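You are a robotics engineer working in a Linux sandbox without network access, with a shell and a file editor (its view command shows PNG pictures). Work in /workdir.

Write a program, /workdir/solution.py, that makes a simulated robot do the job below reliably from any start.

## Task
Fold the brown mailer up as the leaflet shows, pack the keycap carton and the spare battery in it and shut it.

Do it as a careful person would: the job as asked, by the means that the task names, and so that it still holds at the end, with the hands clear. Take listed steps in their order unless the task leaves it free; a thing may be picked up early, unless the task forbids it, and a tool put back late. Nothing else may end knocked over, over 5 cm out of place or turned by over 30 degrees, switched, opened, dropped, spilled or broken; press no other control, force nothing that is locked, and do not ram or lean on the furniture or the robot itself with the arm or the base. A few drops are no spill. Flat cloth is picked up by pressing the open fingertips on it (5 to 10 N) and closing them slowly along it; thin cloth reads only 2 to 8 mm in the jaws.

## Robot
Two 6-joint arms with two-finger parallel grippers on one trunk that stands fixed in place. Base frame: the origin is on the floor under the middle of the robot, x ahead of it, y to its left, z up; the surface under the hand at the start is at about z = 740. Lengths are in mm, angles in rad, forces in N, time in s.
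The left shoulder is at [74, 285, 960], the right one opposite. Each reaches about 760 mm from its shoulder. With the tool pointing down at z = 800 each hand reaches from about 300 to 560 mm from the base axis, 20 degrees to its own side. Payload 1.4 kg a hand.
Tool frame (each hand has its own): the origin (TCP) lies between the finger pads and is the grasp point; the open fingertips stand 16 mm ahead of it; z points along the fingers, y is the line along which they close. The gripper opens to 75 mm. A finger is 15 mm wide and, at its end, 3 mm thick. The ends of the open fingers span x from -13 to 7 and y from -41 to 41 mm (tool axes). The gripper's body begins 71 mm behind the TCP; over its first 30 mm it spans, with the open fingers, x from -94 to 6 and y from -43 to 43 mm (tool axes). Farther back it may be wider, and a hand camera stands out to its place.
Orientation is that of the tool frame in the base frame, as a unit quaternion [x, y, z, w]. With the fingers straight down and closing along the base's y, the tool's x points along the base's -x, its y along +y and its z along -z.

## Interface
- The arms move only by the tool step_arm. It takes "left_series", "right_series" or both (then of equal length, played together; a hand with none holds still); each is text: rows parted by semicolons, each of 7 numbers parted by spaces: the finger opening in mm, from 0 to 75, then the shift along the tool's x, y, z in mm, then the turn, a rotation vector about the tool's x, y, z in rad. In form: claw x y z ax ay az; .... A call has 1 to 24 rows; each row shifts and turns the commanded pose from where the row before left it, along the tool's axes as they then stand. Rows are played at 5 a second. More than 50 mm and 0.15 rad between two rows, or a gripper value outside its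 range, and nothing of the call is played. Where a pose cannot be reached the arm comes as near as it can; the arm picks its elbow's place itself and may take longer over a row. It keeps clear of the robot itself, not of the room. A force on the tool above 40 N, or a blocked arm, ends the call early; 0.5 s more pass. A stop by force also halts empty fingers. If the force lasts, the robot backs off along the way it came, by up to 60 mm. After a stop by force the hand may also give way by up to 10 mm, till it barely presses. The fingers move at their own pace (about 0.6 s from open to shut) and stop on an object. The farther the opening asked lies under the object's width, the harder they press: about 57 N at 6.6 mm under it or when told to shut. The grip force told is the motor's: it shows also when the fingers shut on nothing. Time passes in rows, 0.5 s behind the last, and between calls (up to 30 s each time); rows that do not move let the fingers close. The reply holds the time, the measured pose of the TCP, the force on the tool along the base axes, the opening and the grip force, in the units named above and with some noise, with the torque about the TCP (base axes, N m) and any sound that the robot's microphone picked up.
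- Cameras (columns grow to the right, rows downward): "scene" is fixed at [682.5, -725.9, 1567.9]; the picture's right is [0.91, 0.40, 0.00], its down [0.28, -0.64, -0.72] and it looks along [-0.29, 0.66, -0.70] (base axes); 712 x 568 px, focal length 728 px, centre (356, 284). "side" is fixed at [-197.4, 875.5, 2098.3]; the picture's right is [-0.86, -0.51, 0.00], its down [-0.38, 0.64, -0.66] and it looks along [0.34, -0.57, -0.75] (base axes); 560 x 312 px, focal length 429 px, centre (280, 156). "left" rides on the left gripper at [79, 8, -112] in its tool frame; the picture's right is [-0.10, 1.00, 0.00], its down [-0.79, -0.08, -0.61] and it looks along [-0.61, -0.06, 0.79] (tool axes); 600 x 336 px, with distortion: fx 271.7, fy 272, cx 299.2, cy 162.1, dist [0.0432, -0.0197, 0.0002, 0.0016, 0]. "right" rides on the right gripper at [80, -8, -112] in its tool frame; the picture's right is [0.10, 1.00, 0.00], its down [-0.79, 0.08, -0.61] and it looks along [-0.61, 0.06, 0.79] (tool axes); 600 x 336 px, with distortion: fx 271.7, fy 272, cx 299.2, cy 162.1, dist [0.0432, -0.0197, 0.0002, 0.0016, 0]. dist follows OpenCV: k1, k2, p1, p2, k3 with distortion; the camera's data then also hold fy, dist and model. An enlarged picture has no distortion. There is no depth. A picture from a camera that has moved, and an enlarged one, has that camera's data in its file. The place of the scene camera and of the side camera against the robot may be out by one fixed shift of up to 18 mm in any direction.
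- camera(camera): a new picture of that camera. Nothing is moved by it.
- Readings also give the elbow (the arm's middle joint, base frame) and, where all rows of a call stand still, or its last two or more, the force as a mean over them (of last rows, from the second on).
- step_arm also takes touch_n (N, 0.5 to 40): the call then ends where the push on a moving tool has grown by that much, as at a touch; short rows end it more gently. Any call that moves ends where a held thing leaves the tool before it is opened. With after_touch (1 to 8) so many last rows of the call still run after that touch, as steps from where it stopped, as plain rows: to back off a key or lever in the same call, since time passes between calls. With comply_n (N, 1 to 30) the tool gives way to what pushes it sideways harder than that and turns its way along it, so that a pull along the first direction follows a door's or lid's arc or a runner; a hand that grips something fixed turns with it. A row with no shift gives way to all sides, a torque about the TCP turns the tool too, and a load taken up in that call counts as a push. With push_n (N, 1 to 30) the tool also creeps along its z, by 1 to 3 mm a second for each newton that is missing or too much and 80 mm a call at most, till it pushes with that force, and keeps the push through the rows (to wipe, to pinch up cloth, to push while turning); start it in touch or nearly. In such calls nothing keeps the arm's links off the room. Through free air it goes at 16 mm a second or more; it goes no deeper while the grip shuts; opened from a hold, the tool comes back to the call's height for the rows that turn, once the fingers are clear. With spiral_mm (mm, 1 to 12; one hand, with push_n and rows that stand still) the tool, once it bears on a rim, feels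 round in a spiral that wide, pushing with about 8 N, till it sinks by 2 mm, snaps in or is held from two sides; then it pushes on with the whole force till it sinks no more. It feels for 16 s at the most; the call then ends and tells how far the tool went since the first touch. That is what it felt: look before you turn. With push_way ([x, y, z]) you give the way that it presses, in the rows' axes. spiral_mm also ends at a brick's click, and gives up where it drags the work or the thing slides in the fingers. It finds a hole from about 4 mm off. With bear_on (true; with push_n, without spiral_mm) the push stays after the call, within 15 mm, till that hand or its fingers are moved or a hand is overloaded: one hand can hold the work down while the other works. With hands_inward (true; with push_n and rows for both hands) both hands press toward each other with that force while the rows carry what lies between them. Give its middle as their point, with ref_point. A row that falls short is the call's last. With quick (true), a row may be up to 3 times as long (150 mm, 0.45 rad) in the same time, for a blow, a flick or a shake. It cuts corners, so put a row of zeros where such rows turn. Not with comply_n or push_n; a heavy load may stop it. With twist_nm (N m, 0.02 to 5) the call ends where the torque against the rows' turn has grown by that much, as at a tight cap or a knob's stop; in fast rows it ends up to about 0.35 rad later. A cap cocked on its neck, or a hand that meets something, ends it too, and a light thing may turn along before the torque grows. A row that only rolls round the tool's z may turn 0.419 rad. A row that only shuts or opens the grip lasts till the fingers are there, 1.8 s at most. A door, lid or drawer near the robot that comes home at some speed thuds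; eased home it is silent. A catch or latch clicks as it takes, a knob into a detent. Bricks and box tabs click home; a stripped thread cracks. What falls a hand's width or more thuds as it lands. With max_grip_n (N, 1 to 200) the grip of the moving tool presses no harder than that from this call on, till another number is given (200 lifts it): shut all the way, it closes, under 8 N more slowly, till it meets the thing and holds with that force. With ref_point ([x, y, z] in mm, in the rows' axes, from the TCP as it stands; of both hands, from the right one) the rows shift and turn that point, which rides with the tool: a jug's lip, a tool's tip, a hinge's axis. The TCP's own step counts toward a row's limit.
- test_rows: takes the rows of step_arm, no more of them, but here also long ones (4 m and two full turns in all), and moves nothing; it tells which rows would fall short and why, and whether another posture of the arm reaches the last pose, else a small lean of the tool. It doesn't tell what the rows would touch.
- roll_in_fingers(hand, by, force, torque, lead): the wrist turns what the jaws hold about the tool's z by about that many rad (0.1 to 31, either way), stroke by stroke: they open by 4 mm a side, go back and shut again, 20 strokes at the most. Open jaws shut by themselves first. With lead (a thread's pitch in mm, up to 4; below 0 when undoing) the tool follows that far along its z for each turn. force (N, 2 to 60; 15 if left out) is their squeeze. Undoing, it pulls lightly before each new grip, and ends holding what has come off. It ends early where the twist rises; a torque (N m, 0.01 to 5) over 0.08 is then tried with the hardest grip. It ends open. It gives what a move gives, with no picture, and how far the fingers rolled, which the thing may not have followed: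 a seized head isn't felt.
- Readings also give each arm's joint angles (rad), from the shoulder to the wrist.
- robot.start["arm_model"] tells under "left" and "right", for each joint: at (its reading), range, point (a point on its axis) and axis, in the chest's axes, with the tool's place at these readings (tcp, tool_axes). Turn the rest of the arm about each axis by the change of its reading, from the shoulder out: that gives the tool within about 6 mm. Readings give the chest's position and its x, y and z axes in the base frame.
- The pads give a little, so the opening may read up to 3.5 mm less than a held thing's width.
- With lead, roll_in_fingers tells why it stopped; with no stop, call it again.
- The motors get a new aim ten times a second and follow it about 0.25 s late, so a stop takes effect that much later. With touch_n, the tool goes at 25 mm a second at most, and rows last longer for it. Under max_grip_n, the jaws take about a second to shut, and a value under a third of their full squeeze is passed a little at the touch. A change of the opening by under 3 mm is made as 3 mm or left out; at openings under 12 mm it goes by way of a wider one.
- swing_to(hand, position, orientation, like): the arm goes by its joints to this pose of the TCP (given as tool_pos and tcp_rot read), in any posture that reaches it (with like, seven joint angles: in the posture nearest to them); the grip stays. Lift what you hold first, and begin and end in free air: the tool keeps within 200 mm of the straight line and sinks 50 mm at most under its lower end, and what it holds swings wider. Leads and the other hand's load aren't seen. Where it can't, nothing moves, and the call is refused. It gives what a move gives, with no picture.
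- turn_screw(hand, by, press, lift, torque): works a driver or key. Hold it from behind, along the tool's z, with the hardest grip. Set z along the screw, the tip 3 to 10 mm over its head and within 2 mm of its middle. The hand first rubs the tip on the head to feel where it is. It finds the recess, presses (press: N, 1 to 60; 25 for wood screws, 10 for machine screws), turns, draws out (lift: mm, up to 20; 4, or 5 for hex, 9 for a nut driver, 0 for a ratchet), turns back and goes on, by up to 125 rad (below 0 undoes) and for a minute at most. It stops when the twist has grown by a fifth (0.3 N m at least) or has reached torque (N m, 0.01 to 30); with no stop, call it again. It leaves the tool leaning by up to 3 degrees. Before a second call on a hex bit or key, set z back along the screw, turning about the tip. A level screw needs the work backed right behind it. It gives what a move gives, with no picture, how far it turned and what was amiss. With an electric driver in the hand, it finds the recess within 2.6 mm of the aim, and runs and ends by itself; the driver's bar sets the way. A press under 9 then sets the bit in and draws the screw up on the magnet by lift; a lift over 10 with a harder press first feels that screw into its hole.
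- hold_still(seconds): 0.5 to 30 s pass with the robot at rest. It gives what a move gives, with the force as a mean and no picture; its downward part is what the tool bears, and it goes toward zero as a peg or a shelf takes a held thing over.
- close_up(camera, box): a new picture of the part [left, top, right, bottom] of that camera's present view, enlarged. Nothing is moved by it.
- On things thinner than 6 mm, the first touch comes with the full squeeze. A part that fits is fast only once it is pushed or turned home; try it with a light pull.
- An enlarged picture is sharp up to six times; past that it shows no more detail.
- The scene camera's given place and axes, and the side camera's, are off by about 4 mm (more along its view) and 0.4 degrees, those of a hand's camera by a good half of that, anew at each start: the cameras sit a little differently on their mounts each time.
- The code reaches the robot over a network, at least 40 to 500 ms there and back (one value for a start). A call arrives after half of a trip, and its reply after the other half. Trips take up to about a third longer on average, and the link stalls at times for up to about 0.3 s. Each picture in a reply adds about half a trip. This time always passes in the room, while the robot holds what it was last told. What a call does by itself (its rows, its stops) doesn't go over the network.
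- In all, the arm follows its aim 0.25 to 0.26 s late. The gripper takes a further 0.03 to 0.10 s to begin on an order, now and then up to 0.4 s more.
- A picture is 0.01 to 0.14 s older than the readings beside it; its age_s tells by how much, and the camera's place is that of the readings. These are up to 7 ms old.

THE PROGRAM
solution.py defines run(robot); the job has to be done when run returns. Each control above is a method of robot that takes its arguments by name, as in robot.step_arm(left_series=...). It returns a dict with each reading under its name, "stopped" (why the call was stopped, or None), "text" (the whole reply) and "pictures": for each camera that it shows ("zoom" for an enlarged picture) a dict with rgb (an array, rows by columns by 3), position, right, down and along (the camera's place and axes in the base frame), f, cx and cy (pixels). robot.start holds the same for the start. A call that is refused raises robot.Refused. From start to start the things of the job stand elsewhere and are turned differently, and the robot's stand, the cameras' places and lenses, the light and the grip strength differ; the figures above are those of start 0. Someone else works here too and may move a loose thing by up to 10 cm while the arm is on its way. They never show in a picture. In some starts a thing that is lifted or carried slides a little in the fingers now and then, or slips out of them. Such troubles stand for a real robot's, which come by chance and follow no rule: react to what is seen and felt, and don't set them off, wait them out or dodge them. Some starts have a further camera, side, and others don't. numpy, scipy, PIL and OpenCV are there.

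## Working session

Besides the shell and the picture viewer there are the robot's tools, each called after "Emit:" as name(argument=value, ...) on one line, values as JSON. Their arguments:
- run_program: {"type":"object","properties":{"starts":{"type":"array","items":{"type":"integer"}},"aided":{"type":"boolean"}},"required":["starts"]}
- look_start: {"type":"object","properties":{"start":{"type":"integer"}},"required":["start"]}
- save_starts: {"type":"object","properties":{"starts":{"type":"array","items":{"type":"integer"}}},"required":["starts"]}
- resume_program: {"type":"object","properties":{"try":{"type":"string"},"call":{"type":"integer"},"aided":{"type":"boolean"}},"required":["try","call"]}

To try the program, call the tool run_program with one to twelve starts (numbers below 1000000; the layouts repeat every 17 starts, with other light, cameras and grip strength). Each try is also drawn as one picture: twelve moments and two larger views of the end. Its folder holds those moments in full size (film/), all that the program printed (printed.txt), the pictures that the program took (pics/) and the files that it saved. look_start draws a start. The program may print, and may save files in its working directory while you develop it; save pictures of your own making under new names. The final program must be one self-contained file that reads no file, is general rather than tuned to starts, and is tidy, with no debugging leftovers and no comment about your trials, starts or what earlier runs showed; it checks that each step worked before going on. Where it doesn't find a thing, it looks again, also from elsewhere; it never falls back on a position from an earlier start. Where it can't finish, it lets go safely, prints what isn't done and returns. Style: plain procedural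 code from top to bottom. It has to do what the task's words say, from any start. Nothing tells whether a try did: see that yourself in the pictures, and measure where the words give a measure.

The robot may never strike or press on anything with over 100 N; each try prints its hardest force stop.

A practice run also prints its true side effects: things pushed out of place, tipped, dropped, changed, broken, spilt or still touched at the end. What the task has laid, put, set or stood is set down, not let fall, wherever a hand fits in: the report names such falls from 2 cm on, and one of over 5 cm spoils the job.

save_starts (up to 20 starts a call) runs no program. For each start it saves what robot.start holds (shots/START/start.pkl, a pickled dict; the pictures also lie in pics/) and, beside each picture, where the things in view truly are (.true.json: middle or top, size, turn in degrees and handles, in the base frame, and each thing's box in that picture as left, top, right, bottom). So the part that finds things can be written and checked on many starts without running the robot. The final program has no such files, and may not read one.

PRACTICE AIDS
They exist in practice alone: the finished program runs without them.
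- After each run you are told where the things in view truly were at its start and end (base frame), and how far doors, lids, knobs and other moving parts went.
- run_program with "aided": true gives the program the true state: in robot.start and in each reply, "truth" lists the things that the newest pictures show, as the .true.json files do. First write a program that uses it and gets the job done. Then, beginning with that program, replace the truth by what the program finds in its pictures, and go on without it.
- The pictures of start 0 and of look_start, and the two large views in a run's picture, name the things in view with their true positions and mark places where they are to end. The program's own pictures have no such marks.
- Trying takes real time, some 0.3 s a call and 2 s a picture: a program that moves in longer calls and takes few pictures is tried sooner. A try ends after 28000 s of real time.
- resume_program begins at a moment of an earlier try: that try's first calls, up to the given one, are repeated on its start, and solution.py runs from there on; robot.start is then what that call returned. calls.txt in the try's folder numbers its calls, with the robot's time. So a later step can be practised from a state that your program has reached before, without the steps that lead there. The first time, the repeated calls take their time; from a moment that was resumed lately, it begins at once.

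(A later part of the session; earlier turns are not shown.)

```bash
cd /workdir; cat dev/st0.py dev/box.py dev/steps.py
```

```text
SCENE = {'scene': {'position': [682.5, -725.9, 1567.9], 'right': [0.9147, 0.4042, 0.0], 'down': [0.2816, -0.6373, -0.7174], 'along': [-0.29, 0.6561, -0.6967], 'f': 728.1, 'cx': 356.0, 'cy': 284.0, 'size': (568, 712)}, 'side': {'position': [-197.4, 875.5, 2098.3], 'right': [-0.8611, -0.5085, 0.0], 'down': [-0.3807, 0.6446, -0.663], 'along': [0.3371, -0.5709, -0.7486], 'f': 428.6, 'cx': 280.0, 'cy': 156.0, 'size': (312, 560)}}
ARM0 = {'arm_model': {'left': {'at': [0.82624, 0.40527, 0.0, 1.44199, 1.28631, 1.57725, 0.8224], 'range': [[-2.58309, 3.01942], [-1.53589, 2.05949], [0.0, 0.0], [0.03491, 3.05433], [-1.53589, 1.53589], [0.03491, 3.10669], [-2.05949, 2.05949]], 'point': [[60.0, 300.0, -40.9], [73.5, 285.3, 0.0], [73.5, 285.3, 0.0], [144.1, 208.7, 242.6], [314.9, 23.4, 233.5], [342.1, -6.1, 159.8], [315.7, 22.9, 124.2]], 'axis': [[0.0, 0.0, -1.0], [0.7354, 0.6776, 0.0], [0.0, 0.0, 0.0], [0.7354, 0.6776, 0.0], [0.7354, 0.6776, 0.0], [0.6776, -0.7354, 0.0082], [-0.0103, 0.0017, 0.9999]], 'slides': [False, False, False, False, False, False, False], 'tcp': [273.0, 22.8, -7.2], 'tool_axes': [[-0.9999, 0.0039, -0.0103], [0.0039, 1.0, -0.0016], [0.0103, -0.0017, -0.9999]]}, 'right': {'at': [-0.85312, 0.39776, 0.0, 1.45543, 1.28037, 1.58232, -0.8498], 'range': [[-2.58309, 3.01942], [-1.53589, 2.05949], [0.0, 0.0], [0.03491, 3.05433], [-1.53589, 1.53589], [0.03491, 3.10669], [-2.05949, 2.05949]], 'point': [[60.0, -300.0, -40.9], [73.2, -315.0, 0.0], [73.2, -315.0, 0.0], [140.4, -392.1, 243.4], [306.2, -581.9, 232.7], [332.5, -612.1, 159.1], [306.4, -582.8, 123.5]], 'axis': [[0.0, 0.0, 1.0], [0.7533, 0.6577, 0.0], [0.0, 0.0, 0.0], [0.7533, 0.6577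, 0.0], [0.7533, 0.6577, 0.0], [-0.6577, 0.7533, -0.008], [-0.0034, -0.0135, -0.9999]], 'slides': [False, False, False, False, False, False, False], 'tcp': [262.0, -584.5, -7.4], 'tool_axes': [[-1.0, 0.0033, 0.0033], [0.0032, 0.9999, -0.0135], [-0.0034, -0.0135, -0.9999]]}}, 'chest position': [0.1, -0.0, 960.1]}
def mirrored(half): return half + [(-x, y) for x, y in half[::-1]]
def panels():
    """name: (parent, point on the crease, direction from the crease outward, outline)"""
    P = {"base": (None, None, None, mirrored([(86, -54), (88.3, -54), (88.3, 54), (86, 54)])),
         "front": ("base", (0, -54), (0, -1), mirrored([(0.1, -103.6), (5.5, -105), (9.3, -109), (10.8, -114.7), (85, -114.7), (85, -54)])),
         "back": ("base", (0, 54), (0, 1), mirrored([(85, 54), (85, 115)])),
         "lid": ("back", (0, 115), (0, 1), mirrored([(76.7, 115), (76.7, 220)])),
         "tuck": ("lid", (0, 220), (0, 1), mirrored([(73, 220), (73, 252), (71.3, 261), (66.5, 268.5), (59, 273.5), (50, 275.3)]))}
    for s, k in ((1, "R"), (-1, "L")):
        side = lambda pts: [(s * x, y) for x, y in pts][::s]
        ear = [(85, 57), (131.8, 57), (135, 60.4), (135, 97), (109.8, 111.4), (85, 112.9)]
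        P["fear" + k] = ("front", (s * 85, 0), (s, 0), side([(x, -y) for x, y in ear[::-1]]))
        P["bear" + k] = ("back", (s * 85, 0), (s, 0), side(ear))
        P["wing" + k] = ("lid", (s * 76.7, 0), (s, 0), side([(76.7, 118), (86, 119.5), (94, 123.5), (102, 130), (129, 162.3), (129, 195.2), (76.7, 213.8)]))
        P["outer" + k] = ("base", (s * 88.3, 0), (s, 0), side([(88.3, -55.4), (149.3, -55.4), (149.3, 55.4), (88.3, 55.4)]))
        P["top" + k] = ("outer" + k, (s * 149.3, 0), (s, 0), side([(149.3, -51.6), (156.1, -51.6), (156.1, 51.6), (149.3, 51.6)]))
        P["inner" + k] = ("top" + k, (s * 156.1, 0), (s, 0), side([(156.1, -51.4), (215.3, -48.4), (215.3, -38), (218, -36), (218, -21), (215.3, -19), (215.3, 19), (218, 21), (218, 36), (215.3, 38), (215.3, 48.4), (156.1, 51.4)]))
    return P
PANELS = panels()
def folded(angle):
    """each panel's turn and shift in the box frame; flat points lie at z = 1.5"""
    T = {"base": (np.eye(3), np.zeros(3))}
    for n, (parent, at, out, _) in PANELS.items():
        if parent:
            Q = rot(np.radians(angle.get(n, 0)) * np.array([out[1], -out[0], 0.])); a = np.array([*at, 1.5]); R, t = T[parent]
            T[n] = (R @ Q, R @ (a - Q @ a) + t)
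    return T
def hold(p, R, f=15, above=50):
    p = np.array(p, float)
    return way(p + above * UP, R, 0), [way(p + 10 * UP, R), way(p, R, mm=5), way(p, R, F=-f * UP)], [way(p, R), way(p + 12 * UP, R)]
def edge_lift(E, n, R, g, f):
    at = face(R, n, g / 2) + [6, 0, 0]; T = lambda d, z, f=0, fz=0, **k: way(E + n * d + UP * z, R, g, at, -n * f + UP * fz, **k)
    return T(8, 35), [T(8, 6), T(8, -1, mm=4), T(-1, -1, mm=4)], [T(-2, -1, f * .6, -7, n=4), T(-2, -1, f, -2, n=3), T(-2, -1, f, 0, n=2)]
def arc(hinge, out, R, g, toward, pad=True):
    def A(a, along, r, fr=0, ft=0, dz=0, R=R, g=g, mm=8, fx=0):
        c, s = cs(a); u = out * c + UP * s; t = UP * c - out * s
        return way(np.array(hinge, float) + along + u * r + UP * dz, R, g, face(R, toward, g / 2) + [6, 0, 0] if pad else face(R, toward, g / 2 + 2.5), t * ft - u * fr + X_ * fx, mm=mm, pad=1)
    return A
def pad(n, back, rock, yaw):
    """the hand over an edge with outward normal n: leaning outward by back, then along the edge toward the camera's side by rock"""
    e = np.cross(UP, n) * np.sign(np.cross(UP, n) @ [1, -1, 0]); s = np.sign(np.cross(e, -n)[2])
    return rot(s * UP * np.radians(yaw)) @ tilt(tilt(down(e), e, rock), n, back)
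def front_wall(test=0):
    S['side'] = 1
    RH = tilt(down([-.3, -1, 0]), [-1, .3, 0], 35); PH = np.array([-14, 38, 2.]); h0, h1, h2 = hold(PH, RH, 16)
    K = lambda f, n=4: way(PH, RH, F=[0, -f, -16], n=n)
    def P(a, fr, ft, rock, yaw, deep=0, r=60., dz=0, g=62, X=55, fz=0, **k):
        R = pad(-Y_, 7, rock, yaw); c, s = cs(a); u = UP * s - Y_ * c; t = UP * c + Y_ * s
        return way([X, -54, dz] + u * r, R, g, face(R, -Y_, g / 2) + [6.5, 0, -deep], t * ft - u * fr + UP * fz, pad=1, **k)
    jmove(hold=h0, work=P(0, 0, 0, 0, -9, r=70, dz=35)); move(hold=h1, work=[P(0, 0, 0, 0, -9, r=70, dz=6)])
    w = P(0, 0, 0, 0, -9, r=68, dz=-3, mm=4); move(work=[w]); z = where("work", w["at"])[2] - .5; print("table", z)
    move(hold=[K(4, 6)], work=[P(0, 0, 0, 0, -9, r=66, dz=z, n=1), P(0, 3, 0, 0, -9, dz=z, fz=-1, n=3), P(0, 8, 0, 0, -9, dz=z, fz=-1.5, n=3)]); truth("touch", upd=False, at=w["at"])
    move(work=[P(0, 8, 0, 24, -9, dz=z, fz=-3, n=8)]); truth("rocked", upd=False, at=w["at"])
    move(work=[P(0, 8, 0, 24, 4, dz=z, fz=-2, n=5)]); truth("yawed", upd=False, at=w["at"])
    move(work=[P(6, 8, 1.8, 24, 4, 5, n=3), P(16, 8, 4.4, 24, 4, 5, n=3), P(30, 7, 4.6, 24, 4, 5, n=4)]); expect(front=30); truth("front 30", upd=False, at=w["at"])
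    move(work=[P(55, 4, 4.6, 26, 0, 8, n=5)]); expect(front=55); truth("front 55", upd=False); need(front=(35, 99))
    R1 = ori(0, 30, -5); A = arc([48, -54, 0], -Y_, R1, 40, -Y_)
    move(hold=[K(3)], work=[P(70, 1, 4.5, 28, 0, 14, g=55, mm=5), A(90, 15 * X_, 46, 0, 5, R=R1, g=40)]); expect(front=90); truth("front 90", upd=False)
    expect(front=130); move(work=[A(120, 15 * X_, 50, 0, 5, R=R1, g=34), A(144, 15 * X_, 52, 0, 10, R=R1, g=34)]); truth("front pressed", upd=False)
    wait(12); truth("front held", upd=False)
    expect(front=90); move(hold=[K(0)], work=[A(130, 15 * X_, 52, 0, 2, R=R1, g=34), A(100, 15 * X_, 52, R=R1, g=34), A(80, 15 * X_, 52, R=R1, g=34), A(80, 15 * X_, 100, R=R1, g=34, mm=20)]); truth("front rest")
    move(hold=h2 + [way([-40, 30, 90], RH)], work=[way([150, -20, 120], R1)])
def back_wall():
    S['side'] = 1
    n = np.array([.335, .942, 0]); e = np.array([.942, -.335, 0])
    RH = ori(180, -20, -26); R_in = ori(180, -20, -5); PH = np.array([-8, -16, 2.]); h0, h1, h2 = hold(PH, RH, 16)
    K = lambda f: way(PH, RH, F=f * n - 16 * UP, n=4)
    R = tilt(tilt(down(e), e, 10), n, 5); a0, a1, a2 = edge_lift(np.array([96, 207, 0]), n, R, 62, 5)
    jmove(hold=way(PH + [-25, 5, 80], R_in, 0), work=a0); move(hold=[way(PH + [0, 3, 10], R_in), way(PH + [0, 0, 8], RH)] + h1[1:], work=a1[:1])
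    A = arc([0, 54, 0], Y_, R, 62, n); move(work=a1[1:]); move(hold=[K(2)], work=a2)
    move(work=[A(a, 95 * X_, 150, 4.8, 1.7, -1, mm=4, fx=-1.7) for a in (10, 22)]); expect(back=22); truth("back 22", upd=False)
    move(work=[A(35, 95 * X_, 150, 4.8, 1.7, -1, mm=4, fx=-1.7)]); expect(back=35); truth("back peak", upd=False)
    expect(back=8); move(hold=[K(0)], work=[A(22, 95 * X_, 153, 1, .5, -2), A(15, 98 * X_, 160), A(15, 108 * X_, 165)])
    truth("back lifted"); need(back=(1.5, 99))
    R0 = tilt(down(e), e, 35); R1 = ori(0, 35, 0); R2 = ori(0, 35, 22)
    A = arc([0, 54, 0], Y_, R0, 0, -Y_, False)
    move(work=[A(20, 110 * X_, 180, mm=20), A(8, 105 * X_, 170, dz=-16, mm=15), A(8, 85 * X_, 160, dz=-16), A(8, 83 * X_, 158, 4, 0, -16)])
    expect(back=0); move(work=[A(25, 83 * X_, 156, 4, 1.5, -16, mm=6), A(45, 83 * X_, 154, 3, 1.5, -16), A(60, 83 * X_, 152, 2, 1.5, -16, mm=12),
                A(75, 83 * X_, 135, 1, 1.5, R=R1, mm=12), A(90, 83 * X_, 130, 1, 1.5, R=R2, mm=12), A(105, 80 * X_, 115, 1, 1.7, R=R2, mm=12), A(115, 70 * X_, 85, 1, 2.3, R=R2, mm=12), A(122, 62 * X_, 55, 1, 3.5, R=R2, mm=12), A(142, 62 * X_, 55, 0, 10, R=R2)])
    truth("back pressed", ("work",), upd=False)
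    wait(12); truth("back held", upd=False)
    move(work=[A(125, 62 * X_, 55, 0, 2, R=R2), A(95, 62 * X_, 55, R=R2), A(60, 62 * X_, 55, R=R2, mm=15), A(60, 170 * X_, 60, R=R2, mm=40)])
    expect(back=88, lid=-15); move(work=[way([190, 70, 55], R1), way([190, -15, 55], ori(0, 25, 0))]); truth("back rest", ("work", "scene"))
    move(hold=h2[:1] + [way(PH + [0, 3, 8], RH), way([-30, -5, 10], ori(180, -25, -10))]); truth("walls", ("work", "scene"))
def box_pose(): return S["bp"][:2].copy(), np.degrees(np.arctan2(S["bR"][1, 0], S["bR"][0, 0]))
def drag(c, yaw, f=6):
    S["side"] = 1; pts = np.array([[-170, -15, 2.], [170, -15, 2.]]); Rs = [ori(180, -20, 0), ori(0, 20, 0)]
    W = lambda dz, f=0, **k: [way(p + dz * UP, R, 0, F=-f * UP, **k) for p, R in zip(pts, Rs)]
    both = lambda P: move(left=[p[0] for p in P], right=[p[1] for p in P])
    jmove(left=W(60)[0], right=W(60)[1])
    for attempt in range(3):
        c0, y0 = box_pose()
        if np.linalg.norm(c - c0) < 6 and abs(yaw - y0) < 2: break
        P = [W(10), W(0, mm=5), W(0, f)]; N = int(max(3, np.linalg.norm(c - c0) / 12 + abs(yaw - y0) / 4))
        for k in range(1, N + 1):
            set_box(c0 + (np.array(c) - c0) * k / N, y0 + (yaw - y0) * k / N); w = W(0, n=1)
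            for i in (0, 1): w[i]["F"] = unit(w[i]["p"] - P[-1][i]["p"]) * .4 * (f + .5) - f * UP
            P.append(w)
        both(P + [[dict(w, n=2) for w in P[-1]], W(0, f), W(0), W(30)]); truth("dragged", ("right",))
    both([W(60)])
def ang(n): return S["ang"].get(n if n in PANELS else n + "RL"[S["side"] < 0], 0)
def model():
    return folded({n: ang(n[:-1] if n[-1] == "R" else n) for n in PANELS})
def ear(wall, rows, secs):
    e = wall[0] + "ear"; Q, t = model()[wall]; sg = 1 if wall == "back" else -1
    def P(phi, r, s, roll, x, y, f=0, **k):
        c, sn = cs(phi)
        return way(Q @ [85 + r * c, sg * (54 + s), 1.5 + r * sn] + t, ori(roll, x, y), 0, F=f * Q @ [-sn, 0, c], **k)
    W = [P(*r) for r in rows]
    move(work=W[:2]); truth(e + " start", upd=False)
    for w, r in zip(W[2:], rows[2:]):
        expect(**{e: r[0] + 15}); move(mm=10, work=[w])
        if r[0] in (35, 120, 155): truth("%s %d" % (e, r[0]), upd=False)
    wait(secs); truth(e + " held", ("work", "scene"), upd=False)
    expect(**{e: 135}); move(mm=12, work=[P(*r[:6]) for r in rows[-2:-3:-1]]); expect(**{e: 90})
    move(mm=15, work=[P(*rows[-3][:6]), P(60, 60, 25, *rows[-3][3:6]), P(35, 100, 40, *rows[-3][3:6])]); truth(e + " rest")
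FEAR = [(-22, 95, 30, -160, 30, -5), (-42, 48, 20, -160, 30, -10), (-10, 38, 18, -160, 30, -18, 1), (35, 37, 18, -160, 34, -12, 2), (80, 37, 18, -160, 35, 0, 2.3), (120, 37, 18, -160, 35, 10, 2.3), (155, 37, 18, -160, 35, 14, 2.3)]
BEAR = [(-14, 95, 22, -160, 28, 18), (-38, 46, 18, -160, 28, 22), (-10, 38, 18, -160, 28, 25, 1), (35, 37, 18, -160, 34, 10, 2), (80, 37, 18, -160, 35, -10, 2.3), (120, 37, 18, -160, 30, -20, 2.3), (155, 37, 18, -160, 30, -28, 2.3)]
def ears(secs=4):
    h0, h1, h2 = hold([-46, -3, 2], ori(180, -20, -8), 16, 90)
    move(hold=[way([-170, -10, 100], ori(180, -25, -8), 0), h0] + h1, work=[way([200, 0, 70], ori(-100, 25, 0), 0), way([190, 60, 45], ori(-160, 28, 10), 0)])
    ear("back", BEAR, secs); ear("front", FEAR, secs)
    move(hold=h2 + [h0, way([-170, -10, 100], ori(180, -25, -8), 0)], work=[way([190, -30, 100], ori(-90, 25, 0), 0), way([170, -10, 100], ori(0, 25, -8), 0)])
PH = np.array([-28, 0, 2.]); RH = ori(180, -32, -3)
def walls_in():
    R = ori(0, 35, 5)
    def E(wall, X=100, dy=5, f=0, lid=None):
        Q, t = folded(dict(back=wall, lid=ang("lid") if lid is None else lid))["lid"]
        return way(Q @ [X, 205, 1.5] + t + [0, dy, -18], R, 0, F=-f * Y_)
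    b = ang("back")
    move(work=[E(b, 190, 25), E(b, 100, 25)]); truth("behind wing", upd=False)
    expect(back=78); move(mm=12, work=[E(b), E(78, f=.5)]); expect(back=92); move(mm=12, work=[E(92, f=1.5)]); truth("back in", upd=False)
    expect(back=82); move(mm=15, work=[E(75), E(75, 190)])
    R = ori(0, 35, -8)
    def Q(a, r, off, f=0, X=60):
        c, s = cs(a); u = UP * s - Y_ * c; t = UP * c + Y_ * s
        return way([X, -54, 1.5] + u * r + t * off, R, 0, F=t * f)
    move(work=[way([190, -20, 90], R), Q(55, 55, -8, X=140), Q(55, 50, -8)]); expect(front=90)
    move(mm=12, work=[Q(75, 48, -6, 1), Q(90, 48, -6, 3)]); truth("front in", upd=False)
    expect(front=85); move(mm=15, work=[Q(60, 50, -8), Q(55, 55, -8, X=140), way([200, -30, 80], R)]); truth("walls in", ("work", "scene"))
def flap_up():
    K = lambda f, n=4: way(PH, RH, F=[f, 0, -16], n=n)
    def P(a, fr, ft, rock, yaw, deep=0, r=127., dz=0, g=62, fz=0, back=7, **k):
        R = pad(X_, back, rock, yaw); c, s = cs(a); u = UP * s + X_ * c; t = UP * c - X_ * s
        return way([88.3, -8, dz] + u * r, R, g, face(R, X_, g / 2) + [6.5, 0, -deep], t * ft - u * fr + UP * fz, pad=1, **k)
    move(work=[P(0, 0, 0, 0, -9, r=137, dz=45), P(0, 0, 0, 0, -9, r=137, dz=6)])
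    w = P(0, 0, 0, 0, -9, r=135, dz=-3, mm=4); move(work=[w]); z = where("work", w["at"])[2] - .5; print("table", z)
    move(hold=[K(3, 6)], work=[P(0, 0, 0, 0, -9, r=133, dz=z, n=1), P(0, 3, 0, 0, -9, dz=z, fz=-1, n=3), P(0, 6, 0, 0, -9, dz=z, fz=-1.5, n=3)]); truth("touch", upd=False, at=w["at"])
    move(work=[P(0, 6, 0, 24, -9, dz=z, fz=-3, n=8)]); truth("rocked", upd=False, at=w["at"])
    move(work=[P(0, 6, 0, 24, 4, dz=z, fz=-2, n=5)]); truth("yawed", upd=False, at=w["at"])
    expect(outer=30); move(work=[P(4, 5, .8, 24, 4, 5, n=3), P(14, 4, 1.4, 24, 4, 5, n=4), P(30, 3, 1.5, 24, 4, 5, n=5)]); truth("flap 30", upd=False, at=w["at"])
    expect(outer=55); move(work=[P(55, 1.5, 1.5, 26, 0, 10, n=6)]); truth("flap 55", upd=False); need(**{"outer" + "RL"[S["side"] < 0]: (30, 99)})
    expect(outer=80); move(hold=[K(1)], work=[P(85, 0, 1.5, 26, 0, 14, r=124, back=12, n=6)]); truth("flap 85", upd=False)
    expect(outer=60); move(work=[P(65, 0, 0, 26, 0, 14, r=126, back=12, mm=15), P(50, 0, 0, 26, 0, 0, r=150, back=12, mm=15)])
    expect(outer=45); move(work=[way([215, 0, 130], ori(-90, 25, -25), 0)]); truth("flap rest", ("work", "scene")); S["ang"]["outer" + "RL"[S["side"] < 0]] = 37
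def roll_in():
    K = lambda f, n=4: way(PH, RH, F=[f, 0, -16], n=n)
    def T(x, z, lx, g=0, F=(0, 0), **k):
        R = ori(-90, lx, -25); return way([x, 4, z], R, g, face(R, -X_, g / 2), [F[0], 0, F[1]], pad=1, **k)
    def O(a, r, lx, f):
        c, s = cs(a); return T(88.3 + r * c + 4 * s, 1.5 + r * s - 4 * c, lx, 0, (-f * s, f * c))
    def I(phi, lx, g, F, r=45):
        c, s = cs(phi); return T(88.3 - 6.8 * min(1, phi / 150) - r * s + 2 * c, 62.5 + r * c + 2 * s, lx, g, F)
    a = ang("outer")
    move(work=[O(a - 22, 135, 28, 0), O(a - 14, 105, 28, 0)])
    expect(outer=88); move(mm=12, work=[O(a, 105, 28, 1), O(70, 105, 25, 1.6), O(90, 106, 22, 2)]); truth("outer 90", upd=False)
    expect(outer=90, top=30, inner=15); move(mm=10, work=[I(20, 18, 12, (-3.3, -1.2)), I(45, 14, 45, (-2.5, -2.5))]); truth("roll 45", upd=False)
    expect(top=55, inner=35); move(mm=10, work=[I(65, 12, 64, (-1.5, -3.2)), I(90, 12, 62, (0, -3.5))]); truth("roll 90", upd=False)
    expect(top=70, inner=50); move(mm=8, work=[I(105, 11, 56, (-1, -3.4)), I(120, 10, 50, (-1.5, -3))]); truth("roll 120", upd=False)
    expect(top=80, inner=70); move(mm=8, work=[I(135, 9, 42, (-2, -2.5)), I(150, 8, 32, (-2.5, -2))]); truth("roll 150", upd=False)
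    seat()
def seat():
    K = lambda f, n=4: way(PH, RH, F=[f, 0, -16], n=n)
    R = ori(-90, 1, -25); C = lambda g, x=85, z=8.5, **k: way([x, 4, z], R, g, **k)
    expect(top=90, inner=90); move(mm=5, work=[C(31, 75, 10, F=[-2, 0, -1]), C(0, n=4), C(0, n=5)]); truth("pinched", upd=False); print("width", S["r"][hand("work") + "_grip_width"])
    R1 = ori(-90, 0, -43); palm = np.array([6, 0, -56.]); Pm = lambda z, f, g=9, **k: way([85, -20, z], R1, g, palm, -f * UP, **k)
    move(work=[C(9, n=4)]); move(work=[Pm(72, 0, mm=7), Pm(64, 4, n=3), Pm(64, 15, n=6), Pm(64, 15, n=2)]); truth("seated", upd=False)
    move(hold=[K(0, 6)], work=[Pm(66, 0, n=6), Pm(66, 0, 30, n=2), way([85, 0, 90], R, 30), way([170, -10, 100], ori(-45, 20, -15), 0)]); truth("up")
def world(p, R, g=None, at=TIP, F=ZERO, **k): return dict(p=np.array(p, float), R=R, g=g, at=at, F=np.array(F, float), **k)
def pick(c, yaw, width, back):
    h = hand("work"); c = np.array([c[0], c[1], 740.]); best = []
    for e in (hdir(yaw), -hdir(yaw)):
        R = tilt(down(e), e, back); q, err = reach(h, world(c, R)); best.append((abs(q[5]) + err, R))
    R = min(best, key=lambda b: b[0])[1]; z = 5 + 6.5 * np.sin(np.radians(back))
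    move(work=[world(S["bp"] + axes() @ [170, -10, 130], *fk(h, S["q"][h])[1:])]); jmove(work=world(c + 90 * UP, R, min(75, width + 24))); truth("over", upd=False)
    move(work=[world(c + 30 * UP, R), world(c + z * UP, R, mm=8)]); move(opts=dict(max_grip_n=20), work=[world(c + z * UP, R, 0, n=7)]); print("held", S["r"][h + "_grip_width"], S["r"][h + "_gripper_force"])
    move(work=[world(c + 25 * UP, R, mm=8), world(c + 110 * UP, R)]); return z
def place(x, y, R, z, width):
    jmove(work=way([170, -20, 115], R)); move(work=[way([x, y - 8, 105], R), way([x, y, 60], R, mm=15), way([x, y, z + 3], R, mm=8)]); truth("down", upd=False)
    move(opts=dict(max_grip_n=200), work=[way([x, y, z + 3], R, width + 5, n=4)]); move(work=[way([x, y, 40], R, mm=10), way([x, y - 8, 100], R), way([170, -20, 115], R)])
    T = truth("placed", ("work", "scene"))
    for n in ("spare battery", "keycap carton"):
        if n in T: print(n, S["bR"].T @ (np.array(T[n]["centre"]) + [*BIAS[:2], 0] - S["bp"]), T[n]["yaw"] - box_pose()[1], T[n].get("tilt"))
PC = np.array([-6, -8, 19.]); RC = ori(180, -30, -16)
def wing(L=68, peak=156, secs=3):
    Q, t = model()["lid"]; c, s = cs(L); R0 = frame([-s, -c, 0], [c, -s, 0])
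    def P(X, z, g, F=(0, 0), s=44, yaw=15, back=0, **k):
        R = Q @ rot(-Y_ * np.radians(yaw)) @ rot(-X_ * np.radians(back)) @ R0
        return way(Q @ [X, 115 + s, 1.5 + z] + t, R, g, face(R, Q[:, 2], g / 2), Q @ [F[0], 0, F[1]], pad=1, **k)
    def A(phi, g, f, d, r=40, skew=0, **k):
        c, s = cs(phi); c2, s2 = cs(phi + skew)
        return P(76.7 + r * c + d * s, r * s - d * c, g, (-f * s2, f * c2), **k)
    def both(*W):
        W = [dict(w, n=w.get("n", 4)) for w in W]
        move(work=W, hold=[way(PC, RC, F=-(axes().T @ w["F"]) * [.8, .8, 0] - 17 * UP, n=w["n"]) for w in W])
    o = dict(yaw=30, back=12)
    move(work=[P(175, 10, 50, s=90, yaw=30), P(160, -15, 50, s=65, **o), P(122, -22, 50, mm=15, **o)]); truth("behind wing", upd=False)
    expect(wing=15); both(A(0, 50, 1, 11, r=43, skew=45, n=2, **o), A(18, 50, 4, 4, skew=40, **o)); truth("wing 18", ("work", "scene"), upd=False)
    expect(wing=35); both(A(35, 50, 4.2, 3, skew=30, **o)); truth("wing 35", upd=False)
    expect(wing=55); both(A(55, 50, 4, 3, skew=20, yaw=25, back=8)); truth("wing 55", upd=False)
    expect(wing=90); both(A(90, 54, 3.8, 1.5)); truth("wing 90", upd=False)
    expect(wing=120); both(A(120, 50, 4, 1.5, skew=-20, s=48)); truth("wing 120", upd=False)
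    g = 52 * cs(peak - 15)[1] + 3; c, s = cs(peak)
    expect(wing=peak); both(P(43, 33, g + 4, (-3.5, -1), s=52), P(76.7 + 52 * c - 7, 52 * s - .5, g, (-1.5, 0), s=55, n=3)); truth("wing peak", ("work", "scene"), upd=False)
    wait(secs)
    expect(wing=120); both(P(45, 44, 56, s=55), P(75, 54, 62, s=55, n=3)); expect(wing=90); move(work=[P(110, 58, 62, s=58), P(165, 50, 62, s=85)]); truth("wing rest", ("work", "scene"))
def wings(sides=(1, -1), **k):
    for side in sides:
        S["side"] = side; h0, h1, h2 = hold(PC, RC, 17, 75)
        move(hold=[way([-150, -25, 110], RC, 0), h0] + h1, work=[way([200, 0, 130], ori(0, 35, -5), 50)])
        wing(**k)
        move(hold=h2 + [h0, way([-150, -25, 110], RC, 0)], work=[way([200, 0, 130], ori(0, 35, -5), 0)])
RV = ori(0, 45, -3)
def V(beta, psi, r, sr, mt=.2, ml=.18, up=0, gap=0, dy=0, fy=0, L=55, **k):
    c, s = cs(beta); c2, s2 = cs(beta - psi); H = np.array([18, 54, 62.5]); a = np.array([0, -c, s]); nt = np.array([0, s2, c2]); nl = np.array([0, s, c])
    p = H + 105 * a + r * np.array([0, -c2, s2]) + 1.5 * nt; y = H + sr * a + (1.5 + gap) * nl - p
    z = ori(0, L, -3)[:, 2]; y[0] = -(y @ z) / z[0]; R = frame(z, y=-y); g = min(75, np.linalg.norm(y))
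    nf = mt / r * 1000; nr = max(0, ml - nf * (r + 105 * cs(psi)[0]) / 1000) / sr * 1000
    return way(p + [0, dy, up], R, g, face(R, -Y_, g / 2) + [6.5, 0, 0], -nf * nt - nr * nl + fy * Y_, pad=1, **k)
def tuck_fold(L=48, peak=97):
    c, s = cs(L); R0 = frame([-s, -c, 0], [c, -s, 0]); b0 = 90 - ang("lid")
    def P(psi, beta, g, f=0, back=0, out=0, turn=0, r=33, **k):
        S["side"] = -1; T = folded(dict(back=90, lid=90 - beta, tuck=psi)); Q, t = T["tuck"]; Ql = T["lid"][0]; R = Q @ rot(X_ * np.radians(turn)) @ R0
        tip = Q @ ([27, 220 + r, 1.5] - out * R0[:, 2]) + t; crease = Q @ [27, 220, 1.5] + t
        w = way(crease, R, g, TIP + (Q @ R0).T @ (crease - tip), Ql @ [0, -f, -back], **k); S["side"] = 1
        return w
    move(left=[P(0, b0, 50, out=90, turn=15), P(0, b0, 50, out=0, turn=8, mm=15)]); truth("round tuck", ("left",), upd=False)
    expect(tuck=8); move(left=[P(8, b0, 0, n=5), P(8, b0, 0, n=3)]); truth("pinched", ("left",), upd=False); print("width", S["r"]["left_grip_width"])
    expect(tuck=peak); move(left=[P(25, b0, 0, 6, 1.5, n=4), P(60, b0, 0, 6, 1.5, n=6), P(peak, b0 + 2, 0, 6, 1.5, n=6)]); truth("tuck peak", ("left",), upd=False)
    b = b0 + 2
    move(right=[V(b, peak, 44, 100, 0, 0, up=50, gap=16, dy=-15), V(b, peak, 44, 100, 0, 0, up=35, gap=16), V(b, peak, 44, 100, 0, 0, up=10, gap=16, mm=15)]); truth("over tuck", ("left", "right"), upd=False)
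    move(right=[V(b, peak + 3, 44, 92, .17, 0, gap=12, fy=.5, n=5)], left=[P(peak, b, 0, 2, 0, n=5)]); truth("taken", ("left",), upd=False)
    move(left=[P(peak, b, 18, n=4), P(peak, b, 18, r=65, out=12, mm=12), P(85, b, 18, r=70, out=40)]); truth("left out", ("left", "right"), upd=False)
def shut():
    expect(tuck=112); move(mm=8, right=[V(109, 112, 42, 78, ml=0, gap=2)]); truth("116", ("left", "right"), upd=False)
    move(left=[way([-200, -10, 120], ori(180, -40, -10), 75)])
    for w in (V(97, 112, 42, 70), V(80, 112, 42, 56), V(62, 112, 42, 42), V(48, 113, 42, 36, L=50), V(37, 116, 42, 34, L=45), V(28, 113, 40, 32, mt=.15, L=45)):
        move(mm=10, work=[w]); truth("down", ("hold",), upd=False, at=w["at"])
    Rr = lambda Y, beta, f, **k: way([14, Y, 64 + (54 - Y) * np.tan(np.radians(beta))], RV, 75, face(RV, Y_, 37.5) + [6.5, 0, 0], -f * np.array([0, *cs(beta)[::-1]]), pad=1, **k)
    for w in (Rr(22, 20, 6), Rr(10, 10, 5), Rr(-10, 0, 6), Rr(-10, 0, 10)):
        move(mm=6, work=[w]); truth("shut", ("hold",), upd=False, at=w["at"])
    wait(5); move(work=[Rr(-10, 0, 0), Rr(-10, 50, 0, mm=10)]); truth("free", ("hold", "work")); wait(10); truth("end", ("hold", "work", "scene"))
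```

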